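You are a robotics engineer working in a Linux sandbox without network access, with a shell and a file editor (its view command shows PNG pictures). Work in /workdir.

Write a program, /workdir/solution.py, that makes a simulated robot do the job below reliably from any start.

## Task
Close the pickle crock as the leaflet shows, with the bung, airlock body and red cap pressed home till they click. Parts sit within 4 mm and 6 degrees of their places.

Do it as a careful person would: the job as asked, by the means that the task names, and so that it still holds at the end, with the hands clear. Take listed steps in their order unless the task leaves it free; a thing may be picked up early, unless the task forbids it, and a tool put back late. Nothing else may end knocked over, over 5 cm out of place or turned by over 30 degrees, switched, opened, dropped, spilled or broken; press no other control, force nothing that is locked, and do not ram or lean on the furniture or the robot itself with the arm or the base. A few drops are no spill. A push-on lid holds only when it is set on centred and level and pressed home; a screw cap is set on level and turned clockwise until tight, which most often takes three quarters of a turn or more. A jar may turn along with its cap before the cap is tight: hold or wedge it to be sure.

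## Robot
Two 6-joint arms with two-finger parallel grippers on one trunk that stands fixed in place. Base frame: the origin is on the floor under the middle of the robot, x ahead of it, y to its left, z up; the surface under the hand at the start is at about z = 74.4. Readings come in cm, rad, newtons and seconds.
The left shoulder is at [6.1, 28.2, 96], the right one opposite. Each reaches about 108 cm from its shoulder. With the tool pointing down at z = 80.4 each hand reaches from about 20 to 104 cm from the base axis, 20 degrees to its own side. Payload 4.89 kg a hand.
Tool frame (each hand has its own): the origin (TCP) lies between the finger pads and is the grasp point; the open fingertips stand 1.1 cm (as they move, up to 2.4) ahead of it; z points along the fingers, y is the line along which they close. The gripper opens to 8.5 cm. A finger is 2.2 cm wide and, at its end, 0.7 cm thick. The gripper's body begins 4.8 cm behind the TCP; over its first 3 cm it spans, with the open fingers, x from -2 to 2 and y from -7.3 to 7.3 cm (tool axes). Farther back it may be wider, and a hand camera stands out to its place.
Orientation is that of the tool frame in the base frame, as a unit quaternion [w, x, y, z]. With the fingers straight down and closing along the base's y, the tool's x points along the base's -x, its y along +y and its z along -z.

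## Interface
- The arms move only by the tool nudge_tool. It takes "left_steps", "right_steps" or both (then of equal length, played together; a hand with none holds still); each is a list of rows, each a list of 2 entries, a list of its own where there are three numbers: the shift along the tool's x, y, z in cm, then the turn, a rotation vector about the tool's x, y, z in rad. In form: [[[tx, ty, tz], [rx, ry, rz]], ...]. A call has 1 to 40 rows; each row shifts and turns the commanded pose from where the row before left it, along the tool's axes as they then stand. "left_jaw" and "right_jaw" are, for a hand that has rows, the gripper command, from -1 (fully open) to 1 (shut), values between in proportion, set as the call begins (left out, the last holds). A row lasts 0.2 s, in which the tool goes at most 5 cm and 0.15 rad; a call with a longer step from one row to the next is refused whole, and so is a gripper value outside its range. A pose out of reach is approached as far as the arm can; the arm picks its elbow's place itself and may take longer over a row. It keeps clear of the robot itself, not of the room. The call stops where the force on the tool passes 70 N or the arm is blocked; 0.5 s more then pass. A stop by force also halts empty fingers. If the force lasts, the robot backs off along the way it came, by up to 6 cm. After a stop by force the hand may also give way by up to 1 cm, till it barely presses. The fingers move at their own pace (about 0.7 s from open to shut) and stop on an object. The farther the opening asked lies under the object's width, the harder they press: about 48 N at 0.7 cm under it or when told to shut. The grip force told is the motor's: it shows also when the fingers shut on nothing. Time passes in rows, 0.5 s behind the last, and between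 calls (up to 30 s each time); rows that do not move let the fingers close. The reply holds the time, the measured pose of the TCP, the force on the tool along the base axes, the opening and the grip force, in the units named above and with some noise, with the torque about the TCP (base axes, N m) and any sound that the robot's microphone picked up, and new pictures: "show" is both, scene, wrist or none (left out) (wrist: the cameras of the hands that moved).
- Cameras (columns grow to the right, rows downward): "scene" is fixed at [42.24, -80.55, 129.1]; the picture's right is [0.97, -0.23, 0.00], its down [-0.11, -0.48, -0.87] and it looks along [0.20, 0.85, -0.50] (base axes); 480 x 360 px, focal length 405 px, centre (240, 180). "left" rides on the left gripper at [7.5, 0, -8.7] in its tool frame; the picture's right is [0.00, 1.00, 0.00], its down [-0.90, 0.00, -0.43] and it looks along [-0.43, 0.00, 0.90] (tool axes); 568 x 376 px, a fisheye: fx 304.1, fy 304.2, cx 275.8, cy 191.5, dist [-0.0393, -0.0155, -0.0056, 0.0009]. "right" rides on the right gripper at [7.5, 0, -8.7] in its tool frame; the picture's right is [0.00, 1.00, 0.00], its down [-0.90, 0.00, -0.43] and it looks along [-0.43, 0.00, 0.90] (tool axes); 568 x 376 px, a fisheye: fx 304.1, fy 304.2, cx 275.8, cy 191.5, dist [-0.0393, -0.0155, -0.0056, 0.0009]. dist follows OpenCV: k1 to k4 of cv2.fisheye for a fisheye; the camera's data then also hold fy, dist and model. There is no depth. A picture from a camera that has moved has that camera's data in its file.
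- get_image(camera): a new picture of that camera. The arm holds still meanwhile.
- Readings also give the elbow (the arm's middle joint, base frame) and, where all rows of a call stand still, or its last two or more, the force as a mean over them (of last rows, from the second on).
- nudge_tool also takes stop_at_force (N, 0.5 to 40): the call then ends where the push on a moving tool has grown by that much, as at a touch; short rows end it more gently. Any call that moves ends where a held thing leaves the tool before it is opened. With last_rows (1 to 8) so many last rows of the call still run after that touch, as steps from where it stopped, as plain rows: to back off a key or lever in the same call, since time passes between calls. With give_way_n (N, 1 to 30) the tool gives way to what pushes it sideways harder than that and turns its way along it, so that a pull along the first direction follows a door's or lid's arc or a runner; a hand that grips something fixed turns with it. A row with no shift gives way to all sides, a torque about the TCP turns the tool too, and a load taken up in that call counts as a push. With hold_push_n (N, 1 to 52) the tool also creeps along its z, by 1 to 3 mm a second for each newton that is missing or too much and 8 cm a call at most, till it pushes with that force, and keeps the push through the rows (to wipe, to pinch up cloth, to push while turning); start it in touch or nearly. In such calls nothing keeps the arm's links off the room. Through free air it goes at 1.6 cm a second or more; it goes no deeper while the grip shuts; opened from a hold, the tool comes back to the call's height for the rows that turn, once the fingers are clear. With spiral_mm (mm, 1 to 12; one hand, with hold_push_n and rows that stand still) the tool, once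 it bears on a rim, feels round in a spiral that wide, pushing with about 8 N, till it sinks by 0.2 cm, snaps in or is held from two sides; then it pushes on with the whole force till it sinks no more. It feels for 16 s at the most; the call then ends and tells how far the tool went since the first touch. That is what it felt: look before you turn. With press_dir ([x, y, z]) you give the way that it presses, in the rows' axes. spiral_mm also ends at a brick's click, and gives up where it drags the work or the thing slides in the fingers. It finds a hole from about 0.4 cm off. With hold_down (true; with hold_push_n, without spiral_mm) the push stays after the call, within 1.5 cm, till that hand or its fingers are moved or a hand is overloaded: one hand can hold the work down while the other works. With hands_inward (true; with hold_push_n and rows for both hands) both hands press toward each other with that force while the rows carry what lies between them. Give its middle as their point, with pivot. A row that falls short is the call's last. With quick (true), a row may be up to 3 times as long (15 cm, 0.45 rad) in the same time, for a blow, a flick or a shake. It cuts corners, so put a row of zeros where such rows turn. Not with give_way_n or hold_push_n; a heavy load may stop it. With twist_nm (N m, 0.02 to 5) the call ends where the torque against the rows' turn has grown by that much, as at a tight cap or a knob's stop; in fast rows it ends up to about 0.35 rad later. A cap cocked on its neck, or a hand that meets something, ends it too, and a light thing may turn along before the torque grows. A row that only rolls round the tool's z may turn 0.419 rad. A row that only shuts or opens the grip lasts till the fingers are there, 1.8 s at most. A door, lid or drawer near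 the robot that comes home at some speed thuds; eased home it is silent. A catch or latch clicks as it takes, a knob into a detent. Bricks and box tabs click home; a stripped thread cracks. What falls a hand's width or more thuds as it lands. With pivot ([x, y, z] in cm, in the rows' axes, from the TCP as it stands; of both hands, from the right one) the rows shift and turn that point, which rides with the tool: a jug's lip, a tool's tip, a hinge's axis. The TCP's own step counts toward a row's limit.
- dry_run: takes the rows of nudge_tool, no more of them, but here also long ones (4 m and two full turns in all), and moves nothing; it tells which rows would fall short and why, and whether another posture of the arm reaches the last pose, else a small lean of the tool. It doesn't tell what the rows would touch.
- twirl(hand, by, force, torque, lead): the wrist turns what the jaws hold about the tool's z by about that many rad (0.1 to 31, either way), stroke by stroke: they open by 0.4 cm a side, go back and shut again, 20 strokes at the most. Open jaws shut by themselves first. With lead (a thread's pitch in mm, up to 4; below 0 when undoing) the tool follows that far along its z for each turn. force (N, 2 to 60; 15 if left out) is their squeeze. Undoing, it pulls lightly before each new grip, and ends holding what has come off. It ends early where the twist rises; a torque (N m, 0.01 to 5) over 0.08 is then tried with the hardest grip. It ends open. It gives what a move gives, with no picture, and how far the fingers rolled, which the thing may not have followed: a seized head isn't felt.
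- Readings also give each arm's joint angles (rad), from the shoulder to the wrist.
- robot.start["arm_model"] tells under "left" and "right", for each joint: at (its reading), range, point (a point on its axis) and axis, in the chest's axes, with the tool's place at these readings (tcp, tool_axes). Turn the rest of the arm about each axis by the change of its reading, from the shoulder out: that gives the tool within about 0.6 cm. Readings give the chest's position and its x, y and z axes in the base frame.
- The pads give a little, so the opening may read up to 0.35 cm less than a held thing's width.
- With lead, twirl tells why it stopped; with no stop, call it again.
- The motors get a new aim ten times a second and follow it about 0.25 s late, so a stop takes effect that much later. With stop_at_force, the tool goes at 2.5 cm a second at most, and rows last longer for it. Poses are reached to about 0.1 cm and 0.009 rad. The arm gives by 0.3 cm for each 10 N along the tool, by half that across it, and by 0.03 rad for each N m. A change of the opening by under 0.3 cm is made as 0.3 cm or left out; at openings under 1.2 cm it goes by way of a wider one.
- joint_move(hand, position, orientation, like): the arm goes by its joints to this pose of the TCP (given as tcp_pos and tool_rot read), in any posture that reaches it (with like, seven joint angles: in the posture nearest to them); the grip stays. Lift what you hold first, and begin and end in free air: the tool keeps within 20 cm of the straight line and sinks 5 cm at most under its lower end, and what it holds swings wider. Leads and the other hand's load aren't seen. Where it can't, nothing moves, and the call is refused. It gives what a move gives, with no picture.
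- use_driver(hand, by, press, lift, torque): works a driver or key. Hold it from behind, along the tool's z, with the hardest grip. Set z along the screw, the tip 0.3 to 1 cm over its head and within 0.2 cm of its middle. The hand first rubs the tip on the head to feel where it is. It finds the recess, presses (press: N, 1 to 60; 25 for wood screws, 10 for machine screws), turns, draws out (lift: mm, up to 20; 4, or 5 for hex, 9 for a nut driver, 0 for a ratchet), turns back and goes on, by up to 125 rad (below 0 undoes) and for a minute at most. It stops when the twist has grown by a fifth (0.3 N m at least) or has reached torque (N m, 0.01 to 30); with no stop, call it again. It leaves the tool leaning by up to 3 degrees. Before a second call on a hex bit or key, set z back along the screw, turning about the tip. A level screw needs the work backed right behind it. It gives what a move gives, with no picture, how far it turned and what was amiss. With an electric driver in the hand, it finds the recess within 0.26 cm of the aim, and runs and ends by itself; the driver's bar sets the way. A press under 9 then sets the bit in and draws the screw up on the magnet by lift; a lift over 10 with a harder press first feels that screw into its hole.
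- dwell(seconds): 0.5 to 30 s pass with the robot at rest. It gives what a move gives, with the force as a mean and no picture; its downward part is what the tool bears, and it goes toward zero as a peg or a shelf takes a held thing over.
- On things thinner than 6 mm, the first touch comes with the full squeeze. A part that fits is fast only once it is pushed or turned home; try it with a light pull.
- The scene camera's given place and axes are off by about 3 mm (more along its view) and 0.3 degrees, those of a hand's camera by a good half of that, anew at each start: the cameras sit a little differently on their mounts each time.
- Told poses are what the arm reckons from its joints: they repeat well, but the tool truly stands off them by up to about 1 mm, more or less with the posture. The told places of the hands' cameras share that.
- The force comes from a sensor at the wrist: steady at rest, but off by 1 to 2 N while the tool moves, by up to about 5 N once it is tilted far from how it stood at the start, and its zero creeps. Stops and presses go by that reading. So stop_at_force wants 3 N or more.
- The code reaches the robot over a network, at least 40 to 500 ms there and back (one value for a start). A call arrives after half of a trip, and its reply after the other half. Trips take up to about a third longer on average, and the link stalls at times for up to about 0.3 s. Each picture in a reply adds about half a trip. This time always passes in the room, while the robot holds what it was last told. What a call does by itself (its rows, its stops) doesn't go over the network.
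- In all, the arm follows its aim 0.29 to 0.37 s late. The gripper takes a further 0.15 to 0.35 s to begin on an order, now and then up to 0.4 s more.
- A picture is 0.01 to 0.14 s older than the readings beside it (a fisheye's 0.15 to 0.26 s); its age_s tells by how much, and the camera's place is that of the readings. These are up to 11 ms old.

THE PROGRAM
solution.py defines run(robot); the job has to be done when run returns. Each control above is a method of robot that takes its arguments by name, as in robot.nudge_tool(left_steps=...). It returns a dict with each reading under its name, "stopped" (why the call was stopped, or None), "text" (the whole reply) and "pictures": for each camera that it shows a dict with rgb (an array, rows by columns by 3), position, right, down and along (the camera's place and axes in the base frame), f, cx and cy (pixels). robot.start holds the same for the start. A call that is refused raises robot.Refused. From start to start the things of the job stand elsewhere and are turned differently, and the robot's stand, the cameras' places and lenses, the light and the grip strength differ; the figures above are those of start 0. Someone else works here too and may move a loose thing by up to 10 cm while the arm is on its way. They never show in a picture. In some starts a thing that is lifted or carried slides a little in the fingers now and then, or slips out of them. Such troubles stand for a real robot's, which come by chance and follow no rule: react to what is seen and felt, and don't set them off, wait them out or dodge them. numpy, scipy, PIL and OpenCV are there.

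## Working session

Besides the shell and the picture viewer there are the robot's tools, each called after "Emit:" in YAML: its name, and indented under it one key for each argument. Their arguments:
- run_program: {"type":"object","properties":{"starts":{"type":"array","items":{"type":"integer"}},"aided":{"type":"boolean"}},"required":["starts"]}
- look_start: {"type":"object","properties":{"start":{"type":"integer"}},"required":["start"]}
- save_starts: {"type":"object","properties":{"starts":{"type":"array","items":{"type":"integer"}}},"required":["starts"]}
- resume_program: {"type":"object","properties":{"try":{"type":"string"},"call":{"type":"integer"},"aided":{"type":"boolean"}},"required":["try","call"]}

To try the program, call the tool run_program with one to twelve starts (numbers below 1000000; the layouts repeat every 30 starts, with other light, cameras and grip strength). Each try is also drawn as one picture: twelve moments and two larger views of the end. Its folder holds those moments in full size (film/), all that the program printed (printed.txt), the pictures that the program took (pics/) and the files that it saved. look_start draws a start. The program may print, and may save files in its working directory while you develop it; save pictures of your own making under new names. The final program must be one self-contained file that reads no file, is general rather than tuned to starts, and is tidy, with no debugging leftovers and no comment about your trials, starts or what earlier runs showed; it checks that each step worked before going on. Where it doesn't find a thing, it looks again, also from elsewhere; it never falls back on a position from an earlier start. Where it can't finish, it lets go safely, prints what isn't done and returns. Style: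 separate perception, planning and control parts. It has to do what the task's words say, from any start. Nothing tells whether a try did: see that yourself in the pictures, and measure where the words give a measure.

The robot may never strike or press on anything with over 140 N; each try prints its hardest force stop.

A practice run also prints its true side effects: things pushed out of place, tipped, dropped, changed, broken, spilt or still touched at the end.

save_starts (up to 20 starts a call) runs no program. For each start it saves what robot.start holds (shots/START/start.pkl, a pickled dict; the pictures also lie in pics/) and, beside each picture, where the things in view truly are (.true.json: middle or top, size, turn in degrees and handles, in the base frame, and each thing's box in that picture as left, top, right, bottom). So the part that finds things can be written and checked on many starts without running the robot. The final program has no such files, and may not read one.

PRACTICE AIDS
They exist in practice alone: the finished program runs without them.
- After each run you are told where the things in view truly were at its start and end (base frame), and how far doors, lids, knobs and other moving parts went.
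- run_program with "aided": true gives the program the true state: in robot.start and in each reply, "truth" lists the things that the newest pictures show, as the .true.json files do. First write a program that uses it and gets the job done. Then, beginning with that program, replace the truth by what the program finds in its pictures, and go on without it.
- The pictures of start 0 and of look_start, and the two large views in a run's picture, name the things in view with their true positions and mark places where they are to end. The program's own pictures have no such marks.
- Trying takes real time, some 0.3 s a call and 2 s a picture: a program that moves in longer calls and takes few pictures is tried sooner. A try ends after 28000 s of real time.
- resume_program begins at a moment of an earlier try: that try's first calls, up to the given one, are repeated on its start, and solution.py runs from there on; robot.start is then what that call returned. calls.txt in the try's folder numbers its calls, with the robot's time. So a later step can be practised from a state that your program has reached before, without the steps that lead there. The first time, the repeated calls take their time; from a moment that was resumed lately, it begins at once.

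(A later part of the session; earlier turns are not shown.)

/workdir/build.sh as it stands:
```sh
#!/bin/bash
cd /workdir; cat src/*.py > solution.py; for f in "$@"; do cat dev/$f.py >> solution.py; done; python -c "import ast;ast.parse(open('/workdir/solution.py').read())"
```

```bash
cd /workdir && cat src/f_job.py
```

```text
# ======================================================================================
# The job: the leaflet's steps in their order, each checked and retried
# ======================================================================================

MOST_TRIES = 14
MOST_SEARCHES = 4
LONG_SLIDE = 0.4


class Job:
    """One hand works at a time while the other stays parked."""

    def __init__(self, robot):
        self.robot = robot
        self.hands = {side: Hand(robot, side) for side in SIDES}
        self.hand = self.hands["left"]
        self.planner = Planner(robot.start)
        self.scene = None
        self.steps = list(STEPS)
        self.left_on_crock = False
        self.empty_places = []

    # ---- getting about

    def travel(self, goal, opening=None):
        """Go to a pose: directly, or else by way of the parking place."""
        hand = self.hand
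        for stops in ([goal], [parking(hand.side), goal]):
            legs = [self.planner.route(hand.side, start, stop, opening or hand.opening, hand.held)
                    for start, stop in zip([hand.aim, *stops], stops)]
            if all(legs):
                return hand.follow(list(chain(*legs)), opening)
        raise Mishap(f"the {hand.side} hand has no clear way")

    def park(self):
        self.travel(parking(self.hand.side))

    def change_hand(self, side):
        if side != self.hand.side:
            self.park()
            self.hand = self.hands[side]

    # ---- looking

    def survey(self, replies=()):
        """Look over the whole worktop with both hands, which start and end high up."""
        hands, replies = list(self.hands.values()), list(replies)
        for goals in zip(*(survey_stations(side) for side in SIDES)):
            replies.append(move_together(self.robot, hands, goals, show="wrist"))
        move_together(self.robot, hands, [parking(side) for side in SIDES])
        for hand in hands:
            hand.mount = hand.mount or find_mount([reply["pictures"][hand.side] for reply in replies])
        views = [hand.view(reply) for hand in hands for reply in replies]
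        scene = read_scene(views, [step.shape for step in self.steps], self.scene)
        if scene is None:
            raise Mishap("the crock is not to be seen")
        self.scene = self.planner.scene = scene
        return views

    def search(self, shape, views):
        """Look for a missing part in the places that the views do not show well; at last, go by its colour alone."""
        scene, tried = self.scene, []
        chart = scene.chart(views)
        for _ in range(MOST_SEARCHES):
            tried.append(chart.blind_spot(scene.things(), scene.crock.middle, tried))
            close_by = self.look_at(tried[-1], 28, 1)
            chart = scene.chart(chart.views + close_by)
            part = chart.find(shape, scene.things())
            if part and find_near(part, close_by, 0.6, chart.blockers):
                return part
        places = chart.candidates(shape, scene.things(scene.loose + scene.fixed(HOLDER)), 1)
        return upright(shape, places[0][0], scene.table) if places else None

    def find_on_table(self, shape):
        """Survey anew, and search on if a part shows nowhere, or only where a close look has just shown none."""
        views = self.survey()
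        for part in self.scene.loose_parts(shape):
            if any(norm(part.middle - place) < 3 for place in self.empty_places):
                self.scene.update(part, None)
        if not self.scene.loose_parts(shape):
            self.empty_places = []
            self.scene.loose += filter(None, [self.search(shape, views)])

    def look(self):
        """A view from the working hand; on the side it notes whether the crock has been moved."""
        views = self.hand.look()
        self.scene.follow_crock(views, [self.hand.load] if self.hand.held else [])
        return views[0]

    def look_at(self, point, distance, count):
        """Views of a point from several sides."""
        views = []
        for _ in range(count):
            for side, pose in self.planner.viewpoints(point, distance, self.hand.side, views)[:5]:
                if self.planner.route(side, parking(side), pose, FULL_OPENING):
                    self.change_hand(side)
                    self.travel(pose, FULL_OPENING)
                    views.append(self.look())
                    break
        return views

    def inspect(self, part):
        """Look at a loose part closely, to tell how it lies."""
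        views = self.look_at(part.middle, 19, 2)
        found = views and find_closely(part, views, self.scene)
        if not found:
            self.empty_places.append(part.middle)
            raise Mishap(f"the {part.shape.name} is no longer where it was seen")
        return self.scene.update(part, found)

    def next_part(self, step):
        """The loose part for a step: one that lies on the crock, or else the nearest."""
        parts = self.scene.loose_parts(step.shape)
        if not parts:
            raise Mishap(f"the {step.name} is not to be seen")
        return min(parts, key=lambda part: (not self.scene.on_crock(part), norm(part.middle - self.hand.pose.p)))

    # ---- handling

    def pick(self, part, transfer):
        self.change_hand(transfer.side)
        hand = self.hand
        self.travel(transfer.hover, transfer.opening)
        found = find_near(part, [self.look()], 1.2, self.scene.stack)
        if found is None:
            raise Mishap(f"the {part.shape.name} is no longer where it was seen")
        self.scene.update(part, found)
        grasp = carried_along(transfer.grasp, part, found)
        arrival = transfer.arrival(grasp)
        hand.move(arrival.shifted(UP * (HOVER - 1.5)))
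        try:
            if hand.lower(arrival) and hand.pose.p[2] > arrival.p[2] + 0.4:
                raise Mishap(f"the fingers met something on their way to the {part.shape.name}")
            if transfer.by_rim:
                hand.take_by_rim(found, grasp)
            else:
                hand.take(found, transfer.makeshift)
            self.scene.update(found, None)
            self.left_on_crock = self.scene.on_crock(found)
        finally:
            hand.rise(HOVER)

    def set_down(self, step, spot):
        """Set the held part on the table."""
        hand = self.hand
        pose = self.planner.stopover_pose(hand.side, step, hand.held, spot, hand.pose)
        if pose is None:
            raise Mishap(f"there is no room to set the {step.name} down")
        self.travel(pose.shifted(UP * HOVER))
        self.check_hold(self.look())
        pose = tool_for(hand.held, spot, yaw_of(pose))
        hand.move(pose.shifted(UP * (HOVER - 1.5)))
        self.put_down(pose if spot.bottom > self.scene.table + 0.3 else pose.shifted(UP * -0.6))

    def shift_to(self, spot, opening):
        """Set a part in a makeshift hold on the table, just as the spot shows it."""
        pose = spot.pose.times(self.hand.held.pose.inverse())
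        self.travel(pose.shifted(UP * HOVER / 2))
        self.put_down(pose.shifted(UP * -0.6), max(GRASP_PLAY, opening - self.hand.width))

    def put_down(self, lowest, gap=GRASP_PLAY):
        """Lower the held part until it rests, let go of it and draw back."""
        self.hand.lower(lowest)
        self.scene.loose.append(self.hand.let_go(gap).resting(self.scene.table))
        self.left_on_crock = False
        self.hand.rise(HOVER)

    def check_hold(self, view):
        """Note how the held part sits in the fingers now; a long slide has to show against a second background too."""
        hand, here = self.hand, self.hand.aim
        expected = in_base(hand.held, view.tool)
        part = find_in_hand(expected, [view])
        if norm(part.middle - expected.middle) > LONG_SLIDE:
            hand.move(here.shifted(UP * 2.5))
            part = find_in_hand(expected, [view, replace(view, picture=self.look().picture)])
            hand.move(here)
        hand.held = in_tool(part, view.tool)
        return part

    def line_up(self, step):
        """Carry the held part over its seat and look at both; gives the tool pose that takes it home."""
        hand = self.hand
        for _ in range(4):
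            costs = self.planner.seating_costs(hand.side, step, hand.held)
            if not np.isfinite(costs.min()):
                break
            yaw = YAWS[costs.argmin()]
            expected = tool_for(hand.held, seat_of(step, self.scene), yaw)
            self.travel(sighting(step, expected))
            view = self.look()
            held = [self.check_hold(view)]
            self.scene.follow_crock([view], held)
            seen = self.scene.refit([view], held, step.guide)
            seated = tool_for(hand.held, seat_of(step, self.scene), yaw)
            if seen and norm(seated.p - expected.p) < 1.0:
                return seated
        raise Mishap(f"the {step.name} could not be lined up with its seat")

    def caught(self, step):
        """Whether the held part is still outside its seat, and not just because the fingertips bear on the rim."""
        hand = self.hand
        foot = hand.load.pose.p[2]
        if step.release > step.home:
            foot = min(foot, hand.pose.p[2] - fingertip(hand.opening) - GRIPS[step.shape].low)
        return foot > self.scene.table + step.entered

    def set_in(self, step):
        """Lower the held part into its seat; if it catches on an edge, feel for the way in or look again.

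        The cap is not felt in at once: that would drag the airlock aside, and its skirt guides it under a push.
        """
        hand = self.hand
        for earlier_tries in range(3):
            seated = self.line_up(step)
            over, lowest = seated.shifted(UP * (step.clear - step.home)), seated.shifted(UP * -0.6)
            hand.move(over.shifted(UP * 1.7))
            hand.lower(over.shifted(UP * 0.6))
            hand.forget_aim()
            bears = hand.lower(lowest)
            if self.caught(step) and step.shape is CAP:
                hand.push(PRESS_FORCES[0])
            if self.caught(step) and (earlier_tries or step.shape in (BUNG, BODY)):
                hand.push(8.0, spiral_mm=4)
                bears = hand.lower(Pose(at_height(hand.pose.p, lowest.p[2]), lowest.R))
            if (bears or hand.clicked) and not self.caught(step):
                return seated
            hand.rise(over.p[2] + 2 - hand.pose.p[2])
        raise Mishap(f"the {step.name} does not go in")

    def fit(self, step):
        """Set the held part in, press it home if it is a push fit, let go; gives a view of the result."""
        hand = self.hand
        self.left_on_crock = True
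        seated = self.set_in(step)
        if step.snaps:
            hand.press_home()
            off_axis = at_height(hand.load.middle - self.scene.crock.middle, 0)
            if norm(off_axis) > 0.2:
                hand.ease_aside(-0.8 * off_axis)
        hand.let_go(0.5 if step.shape is WEIGHT else 0.9)
        above = sighting(step, seated).shifted(UP * 1.5)
        hand.rise(above.p[2] - hand.pose.p[2])
        hand.follow([above], FULL_OPENING)
        return self.look()

    def press_from_above(self, step):
        """Press on top of a part that stands in its seat, with the fingertips."""
        opening = 2.4 if step.shape is BODY else 1.3
        choice = self.planner.pressing(seat_of(step, self.scene), opening, self.hand.side)
        if choice is None:
            raise Mishap(f"neither hand can press on the {step.name}")
        self.change_hand(choice[0])
        self.travel(choice[1].shifted(UP * 3), opening)
        if self.hand.lower(choice[1].shifted(UP * -0.7)):
            self.hand.press_home()
            self.hand.ease_aside(np.zeros(3), opening + 1.0)
        self.hand.rise(3.0)

    def check_seat(self, step, views):
        """Whether the step's part is home. If it lies on the crock in some other way, it is noted as loose."""
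        scene = self.scene
        scene.refit(views, [seat_of(step, scene)])
        seat = seat_of(step, scene)
        part = seat if self.clicked else find_on_crock(seat, views, scene.table + step.clear, scene.stack)
        if part is None:
            return False
        if step.snaps and not self.clicked and sits_in(part, seat):
            self.press_from_above(step)
        home = self.clicked if step.snaps else sits_in(part, seat)
        if home:
            scene.fitted.append(scene.measured(seat, views) or seat)
        else:
            scene.loose.append(part)
        return home

    # ---- the course of the job

    @property
    def clicked(self):
        return self.steps[0].snaps and any(hand.clicked for hand in self.hands.values())

    def set_aside(self, step):
        """Free the hand: set its part on a free place, or failing that on whatever lies under it."""
        hand = self.hand
        spot = self.planner.spare_spot(hand.side, hand.load, hand.held)
        try:
            if spot:
                self.set_down(step, spot)
        finally:
            if hand.held:
                self.put_down(hand.aim.shifted(hand.load.resting(self.scene.table - 0.6).middle - hand.load.middle))

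    def find_again(self, step):
        """After a mishap, learn anew where things are; tells whether the step's part is home already."""
        scene = self.scene
        if self.hand.held:
            self.set_aside(step)
        on_table = [part for part in scene.loose if not scene.on_crock(part)]
        if self.left_on_crock:
            scene.loose = list(on_table)
            views = self.look_at(seat_of(step, scene).middle, 24, 2)
            if self.check_seat(step, views):
                return True
            astray = views and find_astray(step.shape, views, scene)
            if astray:
                scene.loose = on_table + [astray]
            if len(scene.loose) > len(on_table):
                return False
        self.park()
        self.find_on_table(step.shape)
        return False

    def attempt(self, step, untouched):
        """Take the step's part once; tells whether it is home afterwards."""
        part = self.next_part(step)
        if not (untouched and part.lean < 0.1 or self.scene.on_crock(part)):
            part = self.inspect(part)
        transfer = self.planner.transfer(part, step, self.hand.side)
        if transfer is None:
            raise Mishap(f"neither hand can take the {step.name} where it lies")
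        self.pick(part, transfer)
        if transfer.makeshift:
            self.shift_to(transfer.stopover, RIM_RELEASE if transfer.by_rim else transfer.opening)
        elif transfer.stopover:
            self.set_down(step, transfer.stopover)
        elif not self.check_seat(step, [self.fit(step)]):
            raise Mishap(f"the {step.name} does not sit right")
        return transfer.stopover is None

    def do(self, step):
        """Carry out a step, with new tries after mishaps; tells whether it is done."""
        self.left_on_crock = unsure = False
        self.empty_places = []
        for hand in self.hands.values():
            hand.clicked = False
        for earlier_tries in range(MOST_TRIES):
            try:
                if self.scene is None:
                    self.survey([self.robot.start])
                elif unsure and self.find_again(step):
                    return True
                if self.attempt(step, untouched=earlier_tries == 0):
                    return True
                unsure = False
            except Mishap as mishap:
                print(f"Looking again: {mishap}.")
                unsure = True
        return False

    def run(self):
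        while self.steps and self.do(self.steps[0]):
            self.steps.pop(0)
        try:
            if self.hand.held:
                self.set_aside(self.steps[0])
            if self.scene:
                self.park()
        except Mishap as mishap:
            print(f"Not cleared away: {mishap}.")
        if self.steps:
            print("Not done: " + ", ".join(step.name for step in self.steps) + ".")
        else:
            print("The crock is closed.")


def run(robot):
    Job(robot).run()
```

```bash
cd /workdir && ./build.sh && diff solution.py dev/final_candidate3.py; python /tmp/u.py | grep -v "default never\|__init__"; awk 'length>120' solution.py; cp solution.py dev/final_candidate4.py; grep -n "truth\|open(\|pickle\.\|imwrite\|\.save" solution.py
```

```text
817c817
<     """A carried part: where it is expected, unless all views show it slid along its axis, or aside, or also turned."""
---
>     """A carried part: where it is expected, unless all views show that it has slid or also turned in the fingers."""
822d821
<     along_axis = np.linspace(-1.2, 1.2, 61)[:, None] * expected.pose.axis
825,827c824
<     firm = (0.01, 0.01, 0.01, 0, 0.002, 0)
<     ways = ((expected, firm, 1.45),
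<             (best_match([expected], views, along_axis, doubt=0.2), firm, 1.35),
---
>     ways = ((expected, (0.01, 0.01, 0.01, 0, 0.002, 0), 1.35),
undefined {'mishap', 'refusal'}
[]
```

Emit:
run_program:
  starts: [930000,930001,930002,930003,930004,930005,930006,930007,930008,930009]

```text
start 930000: the program ran to its end; ended at 493 s after 221 calls; force stops 0; side effects: none; picture: runs/049_start930000/film.png
truly, at the start (base frame, cm): pickle crock middle [63.6, 4.4, 81.4], turned 102.0 degrees; brine plate middle [66.0, 39.9, 76.6], turned -27.0 degrees; crock weight middle [46.6, 9.5, 75.0], turned -165.0 degrees; crock weight middle [44.4, 37.7, 75.0], turned 55.0 degrees; crock gasket middle [77.9, 25.5, 74.6], turned -81.0 degrees; crock lid middle [80.6, -10.4, 75.6], turned 19.0 degrees; airlock float middle [91.5, -20.3, 75.7], turned 44.0 degrees; rubber bung middle [76.2, 2.9, 75.4], turned 62.0 degrees; airlock body middle [52.7, -16.5, 75.9], turned -142.0 degrees; airlock cap middle [64.7, -33.0, 74.8], turned 16.0 degrees; crock leaflet middle [98.8, 21.1, 87.4], turned -78.0 degrees; airlock holder middle [77.9, -25.9, 75.3], turned -79.0 degrees
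truly, at the end (base frame, cm): pickle crock middle [63.6, 4.5, 81.4], turned 102.0 degrees; crock lid middle [63.7, 4.5, 89.5], turned 34.0 degrees; airlock float middle [63.8, 4.6, 95.0], turned -69.0 degrees; rubber bung middle [63.7, 4.5, 91.0], turned 45.0 degrees; airlock body middle [63.7, 4.5, 93.8], turned -136.0 degrees; airlock cap middle [63.7, 4.5, 97.2], turned 45.0 degrees
Looking again: the float slipped out of the fingers.
The crock is closed.

start 930001: the program ran to its end; ended at 368 s after 162 calls; force stops 0; side effects: none; picture: runs/049_start930001/film.png
truly, at the start (base frame, cm): pickle crock middle [82.8, 29.0, 81.1], turned -90.0 degrees; brine plate middle [59.7, 16.4, 76.3], turned 105.0 degrees; crock weight middle [66.3, 63.6, 74.7], turned 137.0 degrees; crock weight middle [48.3, 38.7, 74.7], turned -89.0 degrees; crock gasket middle [74.1, 48.8, 74.3], turned -75.0 degrees; crock lid middle [94.6, 12.2, 75.3], turned -70.0 degrees; airlock float middle [80.4, 5.4, 75.4], turned 178.0 degrees; rubber bung middle [95.1, 39.8, 75.1], turned -57.0 degrees; airlock body middle [72.4, 11.3, 75.6], turned -127.0 degrees; airlock cap middle [68.3, -11.1, 74.5], turned -180.0 degrees
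truly, at the end (base frame, cm): pickle crock middle [82.8, 28.9, 81.1], turned -90.0 degrees; crock gasket middle [82.7, 29.1, 87.3], turned -90.0 degrees; crock lid middle [82.9, 28.9, 89.2], turned -55.0 degrees; airlock float middle [82.9, 29.0, 94.8], turned -171.0 degrees; rubber bung middle [82.9, 28.9, 90.7], turned -44.0 degrees; airlock body middle [82.9, 28.9, 93.6], turned -166.0 degrees; airlock cap middle [82.9, 28.9, 97.0], turned -150.0 degrees
The crock is closed.

start 930002: the program ran to its end; ended at 515 s after 200 calls; force stops 0; side effects: none; picture: runs/049_start930002/film.png
truly, at the start (base frame, cm): pickle crock middle [75.6, -3.5, 81.9], turned -83.0 degrees; brine plate middle [59.5, 12.9, 77.1], turned -107.0 degrees; crock weight middle [53.2, 27.0, 75.5], turned 130.0 degrees; crock weight middle [95.1, 14.6, 75.5], turned -88.0 degrees; crock gasket middle [79.2, 21.6, 75.1], turned -120.0 degrees; crock lid middle [75.3, -22.6, 76.1], turned -99.0 degrees; airlock float middle [41.3, -15.9, 76.2], turned 136.0 degrees; rubber bung middle [51.1, 3.8, 75.9], turned 110.0 degrees; airlock body middle [76.4, -34.8, 76.4], turned -6.0 degrees; airlock cap middle [42.1, -33.6, 75.3], turned 19.0 degrees; airlock holder middle [63.4, -33.9, 75.8], turned -99.0 degrees; crock leaflet middle [98.5, -16.6, 87.9], turned -98.0 degrees
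truly, at the end (base frame, cm): pickle crock middle [75.6, -3.5, 81.9], turned -83.0 degrees; crock lid middle [75.7, -3.5, 90.0], turned -84.0 degrees; airlock float middle [75.7, -3.4, 95.6], turned 132.0 degrees; rubber bung middle [75.7, -3.5, 91.5], turned 92.0 degrees; airlock body middle [75.7, -3.5, 94.4], turned -150.0 degrees; airlock cap middle [75.7, -3.5, 97.8], turned 49.0 degrees; airlock holder middle [63.4, -33.9, 75.8], turned -99.0 degrees
Looking again: the fingers did not get hold of the bung.
The crock is closed.

start 930003: the program ran to its end; ended at 415 s after 177 calls; force stops 0; side effects: none; picture: runs/049_start930003/film.png
truly, at the start (base frame, cm): pickle crock middle [67.9, 0.3, 81.7], turned 163.0 degrees; brine plate middle [64.5, 21.0, 76.9], turned -135.0 degrees; crock weight middle [64.3, 35.4, 75.2], turned -16.0 degrees; crock weight middle [87.8, 39.3, 75.2], turned -133.0 degrees; crock gasket middle [84.6, 21.9, 74.8], turned 110.0 degrees; crock lid middle [90.6, -15.7, 75.8], turned -169.0 degrees; airlock float middle [54.0, -25.7, 76.0], turned -63.0 degrees; rubber bung middle [90.1, -27.1, 75.6], turned 69.0 degrees; airlock body middle [87.0, 3.9, 76.1], turned -160.0 degrees; airlock cap middle [51.3, -9.8, 75.1], turned 6.0 degrees; airlock holder middle [80.5, -28.8, 75.6], turned -88.0 degrees
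truly, at the end (base frame, cm): pickle crock middle [67.9, 0.3, 81.7], turned 163.0 degrees; brine plate middle [68.0, 0.4, 84.4], turned -165.0 degrees; crock weight middle [68.0, 0.4, 83.2], turned -54.0 degrees; crock weight middle [67.9, 0.5, 84.9], turned -178.0 degrees; crock gasket middle [67.9, 0.4, 87.8], turned 95.0 degrees; crock lid middle [67.8, 0.2, 89.7], turned -151.0 degrees; airlock float middle [67.8, 0.3, 95.3], turned -34.0 degrees; rubber bung middle [67.8, 0.2, 91.2], turned 102.0 degrees; airlock body middle [67.8, 0.2, 94.1], turned -134.0 degrees; airlock cap middle [67.7, 0.2, 97.5], turned 21.0 degrees
Looking again: the weight is no longer where it was seen.
The crock is closed.

start 930004: the program ran to its end; ended at 426 s after 175 calls; force stops 0; side effects: none; picture: runs/049_start930004/film.png
truly, at the start (base frame, cm): pickle crock middle [66.9, -12.3, 80.6], turned -99.0 degrees; brine plate middle [58.9, 7.4, 75.8], turned 16.0 degrees; crock weight middle [89.8, 15.1, 74.2], turned 67.0 degrees; crock weight middle [67.0, 19.7, 74.2], turned 14.0 degrees; crock gasket middle [88.4, 1.4, 73.8], turned -101.0 degrees; crock lid middle [81.9, -46.3, 74.8], turned -5.0 degrees; airlock float middle [52.2, -12.5, 74.9], turned -23.0 degrees; rubber bung middle [55.0, -40.0, 74.6], turned 24.0 degrees; airlock body middle [77.4, -25.4, 75.1], turned 179.0 degrees; airlock cap middle [57.9, -25.9, 74.0], turned -18.0 degrees; airlock holder middle [68.0, -45.0, 74.5], turned -99.0 degrees
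truly, at the end (base frame, cm): pickle crock middle [66.9, -12.3, 80.6], turned -99.0 degrees; crock lid middle [66.8, -12.2, 88.7], turned 25.0 degrees; airlock float middle [66.7, -12.1, 94.2], turned -49.0 degrees; rubber bung middle [66.8, -12.2, 90.2], turned 56.0 degrees; airlock body middle [66.8, -12.2, 93.0], turned 5.0 degrees; airlock cap middle [66.8, -12.2, 96.4], turned -2.0 degrees
Looking again: the airlock body is no longer where it was seen.
The crock is closed.

start 930005: the program ran to its end; ended at 397 s after 181 calls; force stops 0; side effects: none; picture: runs/049_start930005/film.png
truly, at the start (base frame, cm): pickle crock middle [66.2, -10.8, 80.5], turned 107.0 degrees; brine plate middle [67.1, 14.9, 75.7], turned -49.0 degrees; crock weight middle [58.0, 27.8, 74.1], turned 64.0 degrees; crock weight middle [70.0, 43.8, 74.1], turned 165.0 degrees; crock gasket middle [85.7, 27.6, 73.7], turned 25.0 degrees; crock lid middle [89.9, -15.3, 74.7], turned -79.0 degrees; airlock float middle [79.9, 14.0, 74.8], turned 107.0 degrees; rubber bung middle [62.0, -23.9, 74.5], turned 102.0 degrees; airlock body middle [92.7, -30.5, 75.0], turned 62.0 degrees; airlock cap middle [68.7, -42.8, 73.9], turned 116.0 degrees; airlock holder middle [82.1, -29.0, 74.4], turned -84.0 degrees
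truly, at the end (base frame, cm): pickle crock middle [66.2, -10.8, 80.5], turned 106.0 degrees; crock gasket middle [66.2, -10.7, 86.7], turned -5.0 degrees; crock lid middle [66.2, -10.9, 88.6], turned -79.0 degrees; airlock float middle [66.2, -11.0, 94.2], turned 91.0 degrees; rubber bung middle [66.2, -10.9, 90.1], turned 88.0 degrees; airlock body middle [66.2, -10.9, 93.0], turned -16.0 degrees; airlock cap middle [66.2, -10.9, 96.4], turned 147.0 degrees
Looking again: the weight is no longer where it was seen.
The crock is closed.

start 930006: the program ran to its end; ended at 465 s after 183 calls; force stops 0; side effects: none; picture: runs/049_start930006/film.png
truly, at the start (base frame, cm): pickle crock middle [58.1, -20.5, 80.8], turned -108.0 degrees; brine plate middle [57.7, 3.6, 76.0], turned 106.0 degrees; crock weight middle [71.1, -6.3, 74.3], turned -100.0 degrees; crock weight middle [74.1, 9.1, 74.3], turned 79.0 degrees; crock gasket middle [88.0, -0.3, 73.9], turned 87.0 degrees; crock lid middle [80.2, -39.4, 74.9], turned -101.0 degrees; airlock float middle [71.7, -20.1, 75.1], turned -129.0 degrees; rubber bung middle [63.8, -59.6, 74.7], turned 111.0 degrees; airlock body middle [81.3, -26.9, 75.2], turned 90.0 degrees; airlock cap middle [51.4, -43.7, 74.2], turned -1.0 degrees; airlock holder middle [67.8, -50.1, 74.7], turned -101.0 degrees
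truly, at the end (base frame, cm): pickle crock middle [58.1, -20.5, 80.8], turned -108.0 degrees; crock lid middle [58.1, -20.4, 88.8], turned -71.0 degrees; airlock float middle [58.2, -20.5, 94.4], turned -22.0 degrees; rubber bung middle [58.1, -20.4, 90.3], turned -158.0 degrees; airlock body middle [58.1, -20.4, 93.2], turned 59.0 degrees; airlock cap middle [58.1, -20.4, 96.6], turned 29.0 degrees
The crock is closed.

start 930007: the program ran to its end; ended at 511 s after 212 calls; force stops 0; side effects: none; picture: runs/049_start930007/film.png
truly, at the start (base frame, cm): pickle crock middle [78.1, 20.7, 80.5], turned -77.0 degrees; brine plate middle [67.1, 39.6, 75.7], turned -74.0 degrees; crock weight middle [52.0, 27.1, 74.0], turned 78.0 degrees; crock weight middle [61.4, 52.8, 74.0], turned -139.0 degrees; crock gasket middle [82.7, 42.7, 73.6], turned 16.0 degrees; crock lid middle [88.0, 3.6, 74.6], turned -158.0 degrees; airlock float middle [58.2, 3.7, 74.8], turned -74.0 degrees; rubber bung middle [72.6, 31.3, 74.4], turned -167.0 degrees; airlock body middle [62.9, -13.4, 74.9], turned 157.0 degrees; airlock cap middle [65.9, 12.5, 73.9], turned 151.0 degrees
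truly, at the end (base frame, cm): pickle crock middle [78.1, 20.7, 80.5], turned -77.0 degrees; crock lid middle [78.1, 20.6, 88.5], turned -139.0 degrees; airlock float middle [77.9, 20.6, 94.1], turned -42.0 degrees; rubber bung middle [78.1, 20.6, 90.0], turned -165.0 degrees; airlock body middle [78.1, 20.6, 92.9], turned -136.0 degrees; airlock cap middle [78.1, 20.6, 96.3], turned 76.0 degrees
Looking again: the brine plate is no longer where it was seen.
The crock is closed.

start 930008: the program ran to its end; ended at 426 s after 195 calls; force stops 0; side effects: none; picture: runs/049_start930008/film.png
truly, at the start (base frame, cm): pickle crock middle [74.0, -11.5, 81.6], turned 6.0 degrees; brine plate middle [62.6, 14.6, 76.8], turned -54.0 degrees; crock weight middle [58.9, -2.1, 75.2], turned -18.0 degrees; crock weight middle [81.0, 29.1, 75.2], turned -142.0 degrees; crock gasket middle [83.3, 11.8, 74.8], turned -87.0 degrees; crock lid middle [88.3, -44.5, 75.8], turned -31.0 degrees; airlock float middle [57.1, -10.2, 75.9], turned 56.0 degrees; rubber bung middle [71.6, -51.9, 75.6], turned -30.0 degrees; airlock body middle [87.3, -26.8, 76.1], turned -57.0 degrees; airlock cap middle [49.6, -18.3, 75.0], turned -151.0 degrees; airlock holder middle [71.2, -39.8, 75.5], turned -97.0 degrees
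truly, at the end (base frame, cm): pickle crock middle [74.0, -11.5, 81.6], turned 6.0 degrees; crock lid middle [73.9, -11.5, 89.7], turned -1.0 degrees; airlock float middle [73.9, -11.6, 95.3], turned 60.0 degrees; rubber bung middle [73.9, -11.5, 91.2], turned 0.0 degrees; airlock body middle [73.9, -11.5, 94.1], turned -151.0 degrees; airlock cap middle [73.9, -11.5, 97.5], turned -151.0 degrees
Looking again: the float is no longer where it was seen.
The crock is closed.

start 930009: the program ran to its end; ended at 435 s after 195 calls; force stops 0; side effects: none; picture: runs/049_start930009/film.png
truly, at the start (base frame, cm): pickle crock middle [71.6, 3.4, 81.9], turned 176.0 degrees; brine plate middle [49.8, 11.9, 77.1], turned 47.0 degrees; crock weight middle [49.9, 34.2, 75.4], turned 5.0 degrees; crock weight middle [77.9, 42.5, 75.4], turned 109.0 degrees; crock gasket middle [80.6, 20.8, 75.0], turned -86.0 degrees; crock lid middle [84.6, -14.5, 76.0], turned -88.0 degrees; airlock float middle [62.9, -25.7, 76.2], turned 79.0 degrees; rubber bung middle [83.8, 6.4, 75.8], turned 156.0 degrees; airlock body middle [54.4, -29.2, 76.3], turned 52.0 degrees; airlock cap middle [54.4, -0.4, 75.3], turned -46.0 degrees; airlock holder middle [72.5, -26.4, 75.8], turned -90.0 degrees
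truly, at the end (base frame, cm): pickle crock middle [71.6, 3.4, 81.9], turned 176.0 degrees; crock lid middle [71.7, 3.2, 89.9], turned -73.0 degrees; airlock float middle [71.7, 3.3, 95.5], turned 110.0 degrees; rubber bung middle [71.7, 3.2, 91.4], turned -176.0 degrees; airlock body middle [71.7, 3.2, 94.3], turned -7.0 degrees; airlock cap middle [71.7, 3.2, 97.7], turned -46.0 degrees
Looking again: the airlock body is no longer where it was seen.
The crock is closed.
```

Emit:
run_program:
  starts: [930010,930011,930012,930013,930014,930015,930016,930017,930018,930019]

```text
start 930010: the program ran to its end; ended at 527 s after 199 calls; force stops 0; side effects: none; picture: runs/050_start930010/film.png
truly, at the start (base frame, cm): pickle crock middle [63.0, 14.2, 80.4], turned 108.0 degrees; brine plate middle [71.3, 33.1, 75.6], turned 92.0 degrees; crock weight middle [76.7, 49.5, 74.0], turned 62.0 degrees; crock weight middle [52.3, 42.5, 74.0], turned 161.0 degrees; crock gasket middle [87.0, 36.3, 73.6], turned -80.0 degrees; crock lid middle [85.8, 17.5, 74.6], turned 177.0 degrees; airlock float middle [72.1, 4.3, 74.7], turned 36.0 degrees; rubber bung middle [87.7, 0.5, 74.4], turned 18.0 degrees; airlock body middle [82.4, -23.9, 74.9], turned -164.0 degrees; airlock cap middle [100.7, -0.9, 73.8], turned -72.0 degrees
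truly, at the end (base frame, cm): pickle crock middle [63.0, 14.2, 80.4], turned 108.0 degrees; brine plate middle [63.1, 14.2, 83.1], turned 77.0 degrees; crock weight middle [63.0, 14.3, 83.7], turned 32.0 degrees; crock lid middle [62.9, 14.3, 88.5], turned 177.0 degrees; airlock float middle [62.9, 14.2, 94.0], turned -24.0 degrees; rubber bung middle [62.9, 14.3, 90.0], turned 34.0 degrees; airlock body middle [62.9, 14.3, 92.8], turned -120.0 degrees; airlock cap middle [62.9, 14.3, 96.2], turned -57.0 degrees
The crock is closed.

start 930011: the program ran to its end; ended at 405 s after 167 calls; force stops 0; side effects: none; picture: runs/050_start930011/film.png
truly, at the start (base frame, cm): pickle crock middle [57.2, 0.2, 81.9], turned -23.0 degrees; brine plate middle [65.6, 16.9, 77.1], turned 140.0 degrees; crock weight middle [90.4, 27.7, 75.4], turned -2.0 degrees; crock weight middle [81.4, 31.3, 75.4], turned 129.0 degrees; crock gasket middle [84.6, 10.8, 75.0], turned -102.0 degrees; crock lid middle [81.1, -27.5, 76.0], turned -3.0 degrees; airlock float middle [71.6, -4.8, 76.2], turned 23.0 degrees; rubber bung middle [84.8, -4.7, 75.8], turned 74.0 degrees; airlock body middle [60.9, -24.9, 76.3], turned -85.0 degrees; airlock cap middle [69.0, -13.3, 75.3], turned 131.0 degrees; airlock holder middle [66.3, -34.6, 75.8], turned -103.0 degrees
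truly, at the end (base frame, cm): pickle crock middle [57.2, 0.2, 81.9], turned -23.0 degrees; brine plate middle [57.1, 0.1, 84.6], turned 125.0 degrees; crock weight middle [57.1, 0.1, 85.1], turned -32.0 degrees; crock weight middle [57.2, 0.1, 83.4], turned 100.0 degrees; crock gasket middle [57.1, 0.1, 88.0], turned -117.0 degrees; crock lid middle [57.1, 0.1, 89.9], turned 31.0 degrees; airlock float middle [57.1, 0.0, 95.5], turned -69.0 degrees; rubber bung middle [57.1, 0.1, 91.4], turned 92.0 degrees; airlock body middle [57.1, 0.1, 94.3], turned -136.0 degrees; airlock cap middle [57.1, 0.1, 97.7], turned 146.0 degrees
The crock is closed.

start 930012: the program ran to its end; ended at 496 s after 219 calls; force stops 0; side effects: none; picture: runs/050_start930012/film.png
truly, at the start (base frame, cm): pickle crock middle [83.5, -18.2, 81.0], turned 78.0 degrees; brine plate middle [51.9, 11.4, 76.2], turned 36.0 degrees; crock weight middle [78.4, 18.7, 74.6], turned 166.0 degrees; crock weight middle [94.9, 13.9, 74.6], turned -125.0 degrees; crock gasket middle [78.9, 1.8, 74.2], turned -80.0 degrees; crock lid middle [81.5, -35.1, 75.2], turned -105.0 degrees; airlock float middle [70.5, -22.5, 75.3], turned -68.0 degrees; rubber bung middle [56.2, -25.7, 75.0], turned -177.0 degrees; airlock body middle [70.3, -12.2, 75.5], turned -45.0 degrees; airlock cap middle [44.2, -37.1, 74.4], turned 156.0 degrees; airlock holder middle [66.7, -44.3, 74.9], turned -105.0 degrees
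truly, at the end (base frame, cm): pickle crock middle [83.5, -18.2, 81.0], turned 78.0 degrees; crock weight middle [83.6, -18.3, 84.3], turned 150.0 degrees; crock gasket middle [83.6, -18.0, 87.2], turned -98.0 degrees; crock lid middle [83.6, -18.2, 89.1], turned -91.0 degrees; rubber bung middle [83.6, -18.2, 90.6], turned -155.0 degrees; airlock body middle [83.6, -18.1, 93.5], turned -151.0 degrees; airlock cap middle [83.6, -18.1, 96.9], turned -178.0 degrees
The crock is closed.

start 930013: the program ran to its end; ended at 390 s after 163 calls; force stops 0; side effects: none; picture: runs/050_start930013/film.png
truly, at the start (base frame, cm): pickle crock middle [55.3, 5.0, 80.5], turned -25.0 degrees; brine plate middle [64.7, 25.3, 75.7], turned -172.0 degrees; crock weight middle [72.3, 8.1, 74.0], turned 2.0 degrees; crock weight middle [94.9, 34.8, 74.0], turned 28.0 degrees; crock gasket middle [84.9, 19.7, 73.6], turned 164.0 degrees; crock lid middle [84.7, -0.1, 74.6], turned 150.0 degrees; airlock float middle [58.0, -32.1, 74.8], turned -130.0 degrees; rubber bung middle [58.9, -22.7, 74.4], turned 44.0 degrees; airlock body middle [59.9, -14.5, 74.9], turned -52.0 degrees; airlock cap middle [80.6, -17.1, 73.9], turned -27.0 degrees; airlock holder middle [66.8, -25.0, 74.4], turned -102.0 degrees
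truly, at the end (base frame, cm): pickle crock middle [55.3, 5.0, 80.5], turned -25.0 degrees; crock gasket middle [55.3, 5.1, 86.6], turned 150.0 degrees; crock lid middle [55.3, 5.0, 88.5], turned 136.0 degrees; airlock float middle [55.4, 5.0, 94.1], turned -102.0 degrees; rubber bung middle [55.3, 5.0, 90.0], turned 45.0 degrees; airlock body middle [55.3, 5.0, 92.9], turned 163.0 degrees; airlock cap middle [55.3, 5.0, 96.3], turned -12.0 degrees
The crock is closed.

start 930014: the program ran to its end; ended at 444 s after 198 calls; force stops 0; side effects: none; picture: runs/050_start930014/film.png
truly, at the start (base frame, cm): pickle crock middle [53.1, 4.3, 81.9], turned -65.0 degrees; brine plate middle [61.4, 25.5, 77.1], turned -25.0 degrees; crock weight middle [57.3, 39.5, 75.4], turned -102.0 degrees; crock weight middle [68.2, 40.4, 75.4], turned -48.0 degrees; crock gasket middle [82.0, 17.1, 75.0], turned -70.0 degrees; crock lid middle [88.6, -18.3, 76.0], turned -170.0 degrees; airlock float middle [65.3, -15.1, 76.2], turned -87.0 degrees; rubber bung middle [91.7, 1.1, 75.8], turned -101.0 degrees; airlock body middle [78.7, 4.8, 76.3], turned 101.0 degrees; airlock cap middle [70.4, -7.9, 75.3], turned -32.0 degrees; airlock holder middle [77.2, -24.3, 75.8], turned -81.0 degrees
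truly, at the end (base frame, cm): pickle crock middle [53.1, 4.3, 81.9], turned -65.0 degrees; brine plate middle [53.1, 4.4, 84.6], turned -55.0 degrees; crock weight middle [53.1, 4.4, 83.4], turned -147.0 degrees; crock weight middle [53.2, 4.4, 85.1], turned -93.0 degrees; crock gasket middle [53.2, 4.5, 88.0], turned -85.0 degrees; crock lid middle [53.2, 4.4, 89.9], turned -140.0 degrees; airlock float middle [53.2, 4.4, 95.5], turned -70.0 degrees; rubber bung middle [53.2, 4.4, 91.4], turned -115.0 degrees; airlock body middle [53.2, 4.4, 94.3], turned 15.0 degrees; airlock cap middle [53.2, 4.4, 97.7], turned -17.0 degrees
The crock is closed.

start 930015: the program ran to its end; ended at 487 s after 190 calls; force stops 0; side effects: none; picture: runs/050_start930015/film.png
truly, at the start (base frame, cm): pickle crock middle [70.1, -23.1, 81.0], turned -99.0 degrees; brine plate middle [57.8, -2.5, 76.2], turned 159.0 degrees; crock weight middle [63.6, 14.9, 74.5], turned -147.0 degrees; crock weight middle [78.0, 7.0, 74.5], turned 88.0 degrees; crock gasket middle [84.3, -7.8, 74.1], turned -99.0 degrees; crock lid middle [78.0, -45.6, 75.1], turned -94.0 degrees; airlock float middle [56.8, -32.7, 75.3], turned 8.0 degrees; rubber bung middle [49.6, -22.4, 74.9], turned -118.0 degrees; airlock body middle [48.0, -32.1, 75.4], turned -168.0 degrees; airlock cap middle [36.2, -38.9, 74.4], turned 115.0 degrees; airlock holder middle [63.0, -53.8, 74.9], turned -103.0 degrees; crock leaflet middle [101.6, -31.1, 86.9], turned -101.0 degrees
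truly, at the end (base frame, cm): pickle crock middle [70.1, -23.1, 81.0], turned -99.0 degrees; brine plate middle [70.3, -23.2, 83.7], turned 129.0 degrees; crock weight middle [70.2, -23.3, 84.2], turned -167.0 degrees; crock gasket middle [70.2, -23.0, 87.1], turned -98.0 degrees; crock lid middle [70.2, -23.2, 89.0], turned -79.0 degrees; airlock float middle [70.2, -23.2, 94.6], turned 8.0 degrees; rubber bung middle [70.2, -23.2, 90.5], turned -135.0 degrees; airlock body middle [70.2, -23.2, 93.4], turned -166.0 degrees; airlock cap middle [70.2, -23.2, 96.8], turned 131.0 degrees
Looking again: the weight slipped out of the fingers.
Looking again: the lid is no longer where it was seen.
The crock is closed.

start 930016: the program ran to its end; ended at 360 s after 165 calls; force stops 0; side effects: none; picture: runs/050_start930016/film.png
truly, at the start (base frame, cm): pickle crock middle [61.5, 8.4, 81.1], turned -115.0 degrees; brine plate middle [83.2, 5.2, 76.3], turned -90.0 degrees; crock weight middle [63.1, 31.6, 74.6], turned -51.0 degrees; crock weight middle [90.2, 31.5, 74.6], turned 77.0 degrees; crock gasket middle [84.1, 19.9, 74.2], turned -97.0 degrees; crock lid middle [74.1, -12.5, 75.2], turned -8.0 degrees; airlock float middle [51.4, -7.4, 75.4], turned 145.0 degrees; rubber bung middle [40.0, -19.3, 75.0], turned 15.0 degrees; airlock body middle [57.1, -27.7, 75.5], turned -49.0 degrees; airlock cap middle [60.3, -10.3, 74.5], turned -54.0 degrees; airlock holder middle [68.2, -29.5, 75.0], turned -96.0 degrees
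truly, at the end (base frame, cm): pickle crock middle [61.6, 8.4, 81.1], turned -115.0 degrees; brine plate middle [61.5, 8.2, 83.8], turned -90.0 degrees; crock weight middle [61.4, 8.1, 84.3], turned 47.0 degrees; crock lid middle [61.6, 8.3, 89.1], turned 6.0 degrees; airlock float middle [61.7, 8.2, 94.7], turned 146.0 degrees; rubber bung middle [61.6, 8.3, 90.6], turned 30.0 degrees; airlock body middle [61.6, 8.3, 93.5], turned -137.0 degrees; airlock cap middle [61.6, 8.3, 96.9], turned -39.0 degrees
The crock is closed.

start 930017: the program ran to its end; ended at 422 s after 202 calls; force stops 0; side effects: none; picture: runs/050_start930017/film.png
truly, at the start (base frame, cm): pickle crock middle [63.4, -0.7, 81.0], turned 170.0 degrees; brine plate middle [54.2, 21.6, 76.2], turned 55.0 degrees; crock weight middle [83.7, 18.3, 74.6], turned 14.0 degrees; crock weight middle [82.5, 30.0, 74.6], turned 54.0 degrees; crock gasket middle [79.7, -1.6, 74.2], turned 84.0 degrees; crock lid middle [70.1, -23.8, 75.2], turned -95.0 degrees; airlock float middle [62.6, -11.9, 75.3], turned 98.0 degrees; rubber bung middle [45.7, -24.4, 75.0], turned -16.0 degrees; airlock body middle [84.6, -16.5, 75.5], turned -24.0 degrees; airlock cap middle [80.5, -34.3, 74.4], turned -164.0 degrees; airlock holder middle [64.4, -41.2, 74.9], turned -98.0 degrees
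truly, at the end (base frame, cm): pickle crock middle [63.4, -0.7, 81.0], turned 170.0 degrees; brine plate middle [63.4, -0.8, 83.7], turned 40.0 degrees; crock weight middle [63.3, -0.8, 82.6], turned -15.0 degrees; crock weight middle [63.4, -0.8, 84.3], turned 24.0 degrees; crock gasket middle [63.5, -0.6, 87.2], turned 84.0 degrees; crock lid middle [63.4, -0.9, 89.1], turned -65.0 degrees; airlock float middle [63.6, -0.9, 94.7], turned 109.0 degrees; rubber bung middle [63.4, -0.9, 90.6], turned 15.0 degrees; airlock body middle [63.5, -0.9, 93.4], turned -136.0 degrees; airlock cap middle [63.5, -0.9, 96.9], turned -134.0 degrees
The crock is closed.

start 930018: the program ran to its end; ended at 487 s after 197 calls; force stops 0; side effects: none; picture: runs/050_start930018/film.png
truly, at the start (base frame, cm): pickle crock middle [74.2, 13.8, 80.8], turned 97.0 degrees; brine plate middle [52.4, 15.6, 76.0], turned -75.0 degrees; crock weight middle [62.8, 55.9, 74.3], turned 113.0 degrees; crock weight middle [57.3, 36.4, 74.3], turned 1.0 degrees; crock gasket middle [71.5, 40.1, 73.9], turned -6.0 degrees; crock lid middle [83.5, -1.2, 74.9], turned -81.0 degrees; airlock float middle [65.3, -17.3, 75.1], turned 11.0 degrees; rubber bung middle [61.9, 18.1, 74.7], turned 21.0 degrees; airlock body middle [88.0, -15.3, 75.2], turned -10.0 degrees; airlock cap middle [52.6, -1.7, 74.2], turned 31.0 degrees; airlock holder middle [75.6, -15.6, 74.7], turned -81.0 degrees
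truly, at the end (base frame, cm): pickle crock middle [74.2, 13.8, 80.8], turned 97.0 degrees; crock gasket middle [74.1, 13.8, 86.9], turned -22.0 degrees; crock lid middle [74.3, 13.7, 88.8], turned -81.0 degrees; airlock float middle [74.3, 13.7, 94.4], turned 29.0 degrees; rubber bung middle [74.3, 13.7, 90.3], turned 6.0 degrees; airlock body middle [74.3, 13.7, 93.2], turned -137.0 degrees; airlock cap middle [74.3, 13.7, 96.6], turned 46.0 degrees
The crock is closed.

start 930019: the program ran to its end; ended at 383 s after 162 calls; force stops 0; side effects: none; picture: runs/050_start930019/film.png
truly, at the start (base frame, cm): pickle crock middle [80.6, -2.8, 81.7], turned -93.0 degrees; brine plate middle [75.0, 18.0, 76.9], turned -144.0 degrees; crock weight middle [52.3, 17.3, 75.3], turned 6.0 degrees; crock weight middle [75.2, 35.1, 75.3], turned -100.0 degrees; crock gasket middle [91.8, 14.5, 74.9], turned -11.0 degrees; crock lid middle [94.4, -22.7, 75.9], turned -91.0 degrees; airlock float middle [53.2, -17.2, 76.0], turned 58.0 degrees; rubber bung middle [60.3, -9.1, 75.7], turned -136.0 degrees; airlock body middle [61.2, -17.9, 76.2], turned -167.0 degrees; airlock cap middle [75.6, -19.1, 75.1], turned -27.0 degrees; airlock holder middle [80.5, -33.9, 75.6], turned -90.0 degrees
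truly, at the end (base frame, cm): pickle crock middle [80.7, -2.7, 81.7], turned -93.0 degrees; brine plate middle [80.7, -2.7, 84.4], turned -24.0 degrees; crock weight middle [80.8, -2.7, 83.3], turned -10.0 degrees; crock weight middle [80.8, -2.7, 85.0], turned -116.0 degrees; crock gasket middle [80.6, -2.7, 87.9], turned -26.0 degrees; crock lid middle [80.7, -2.8, 89.8], turned -80.0 degrees; airlock float middle [80.7, -2.8, 95.3], turned 56.0 degrees; rubber bung middle [80.7, -2.8, 91.3], turned -167.0 degrees; airlock body middle [80.7, -2.8, 94.1], turned -151.0 degrees; airlock cap middle [80.7, -2.8, 97.5], turned -27.0 degrees
The crock is closed.
```

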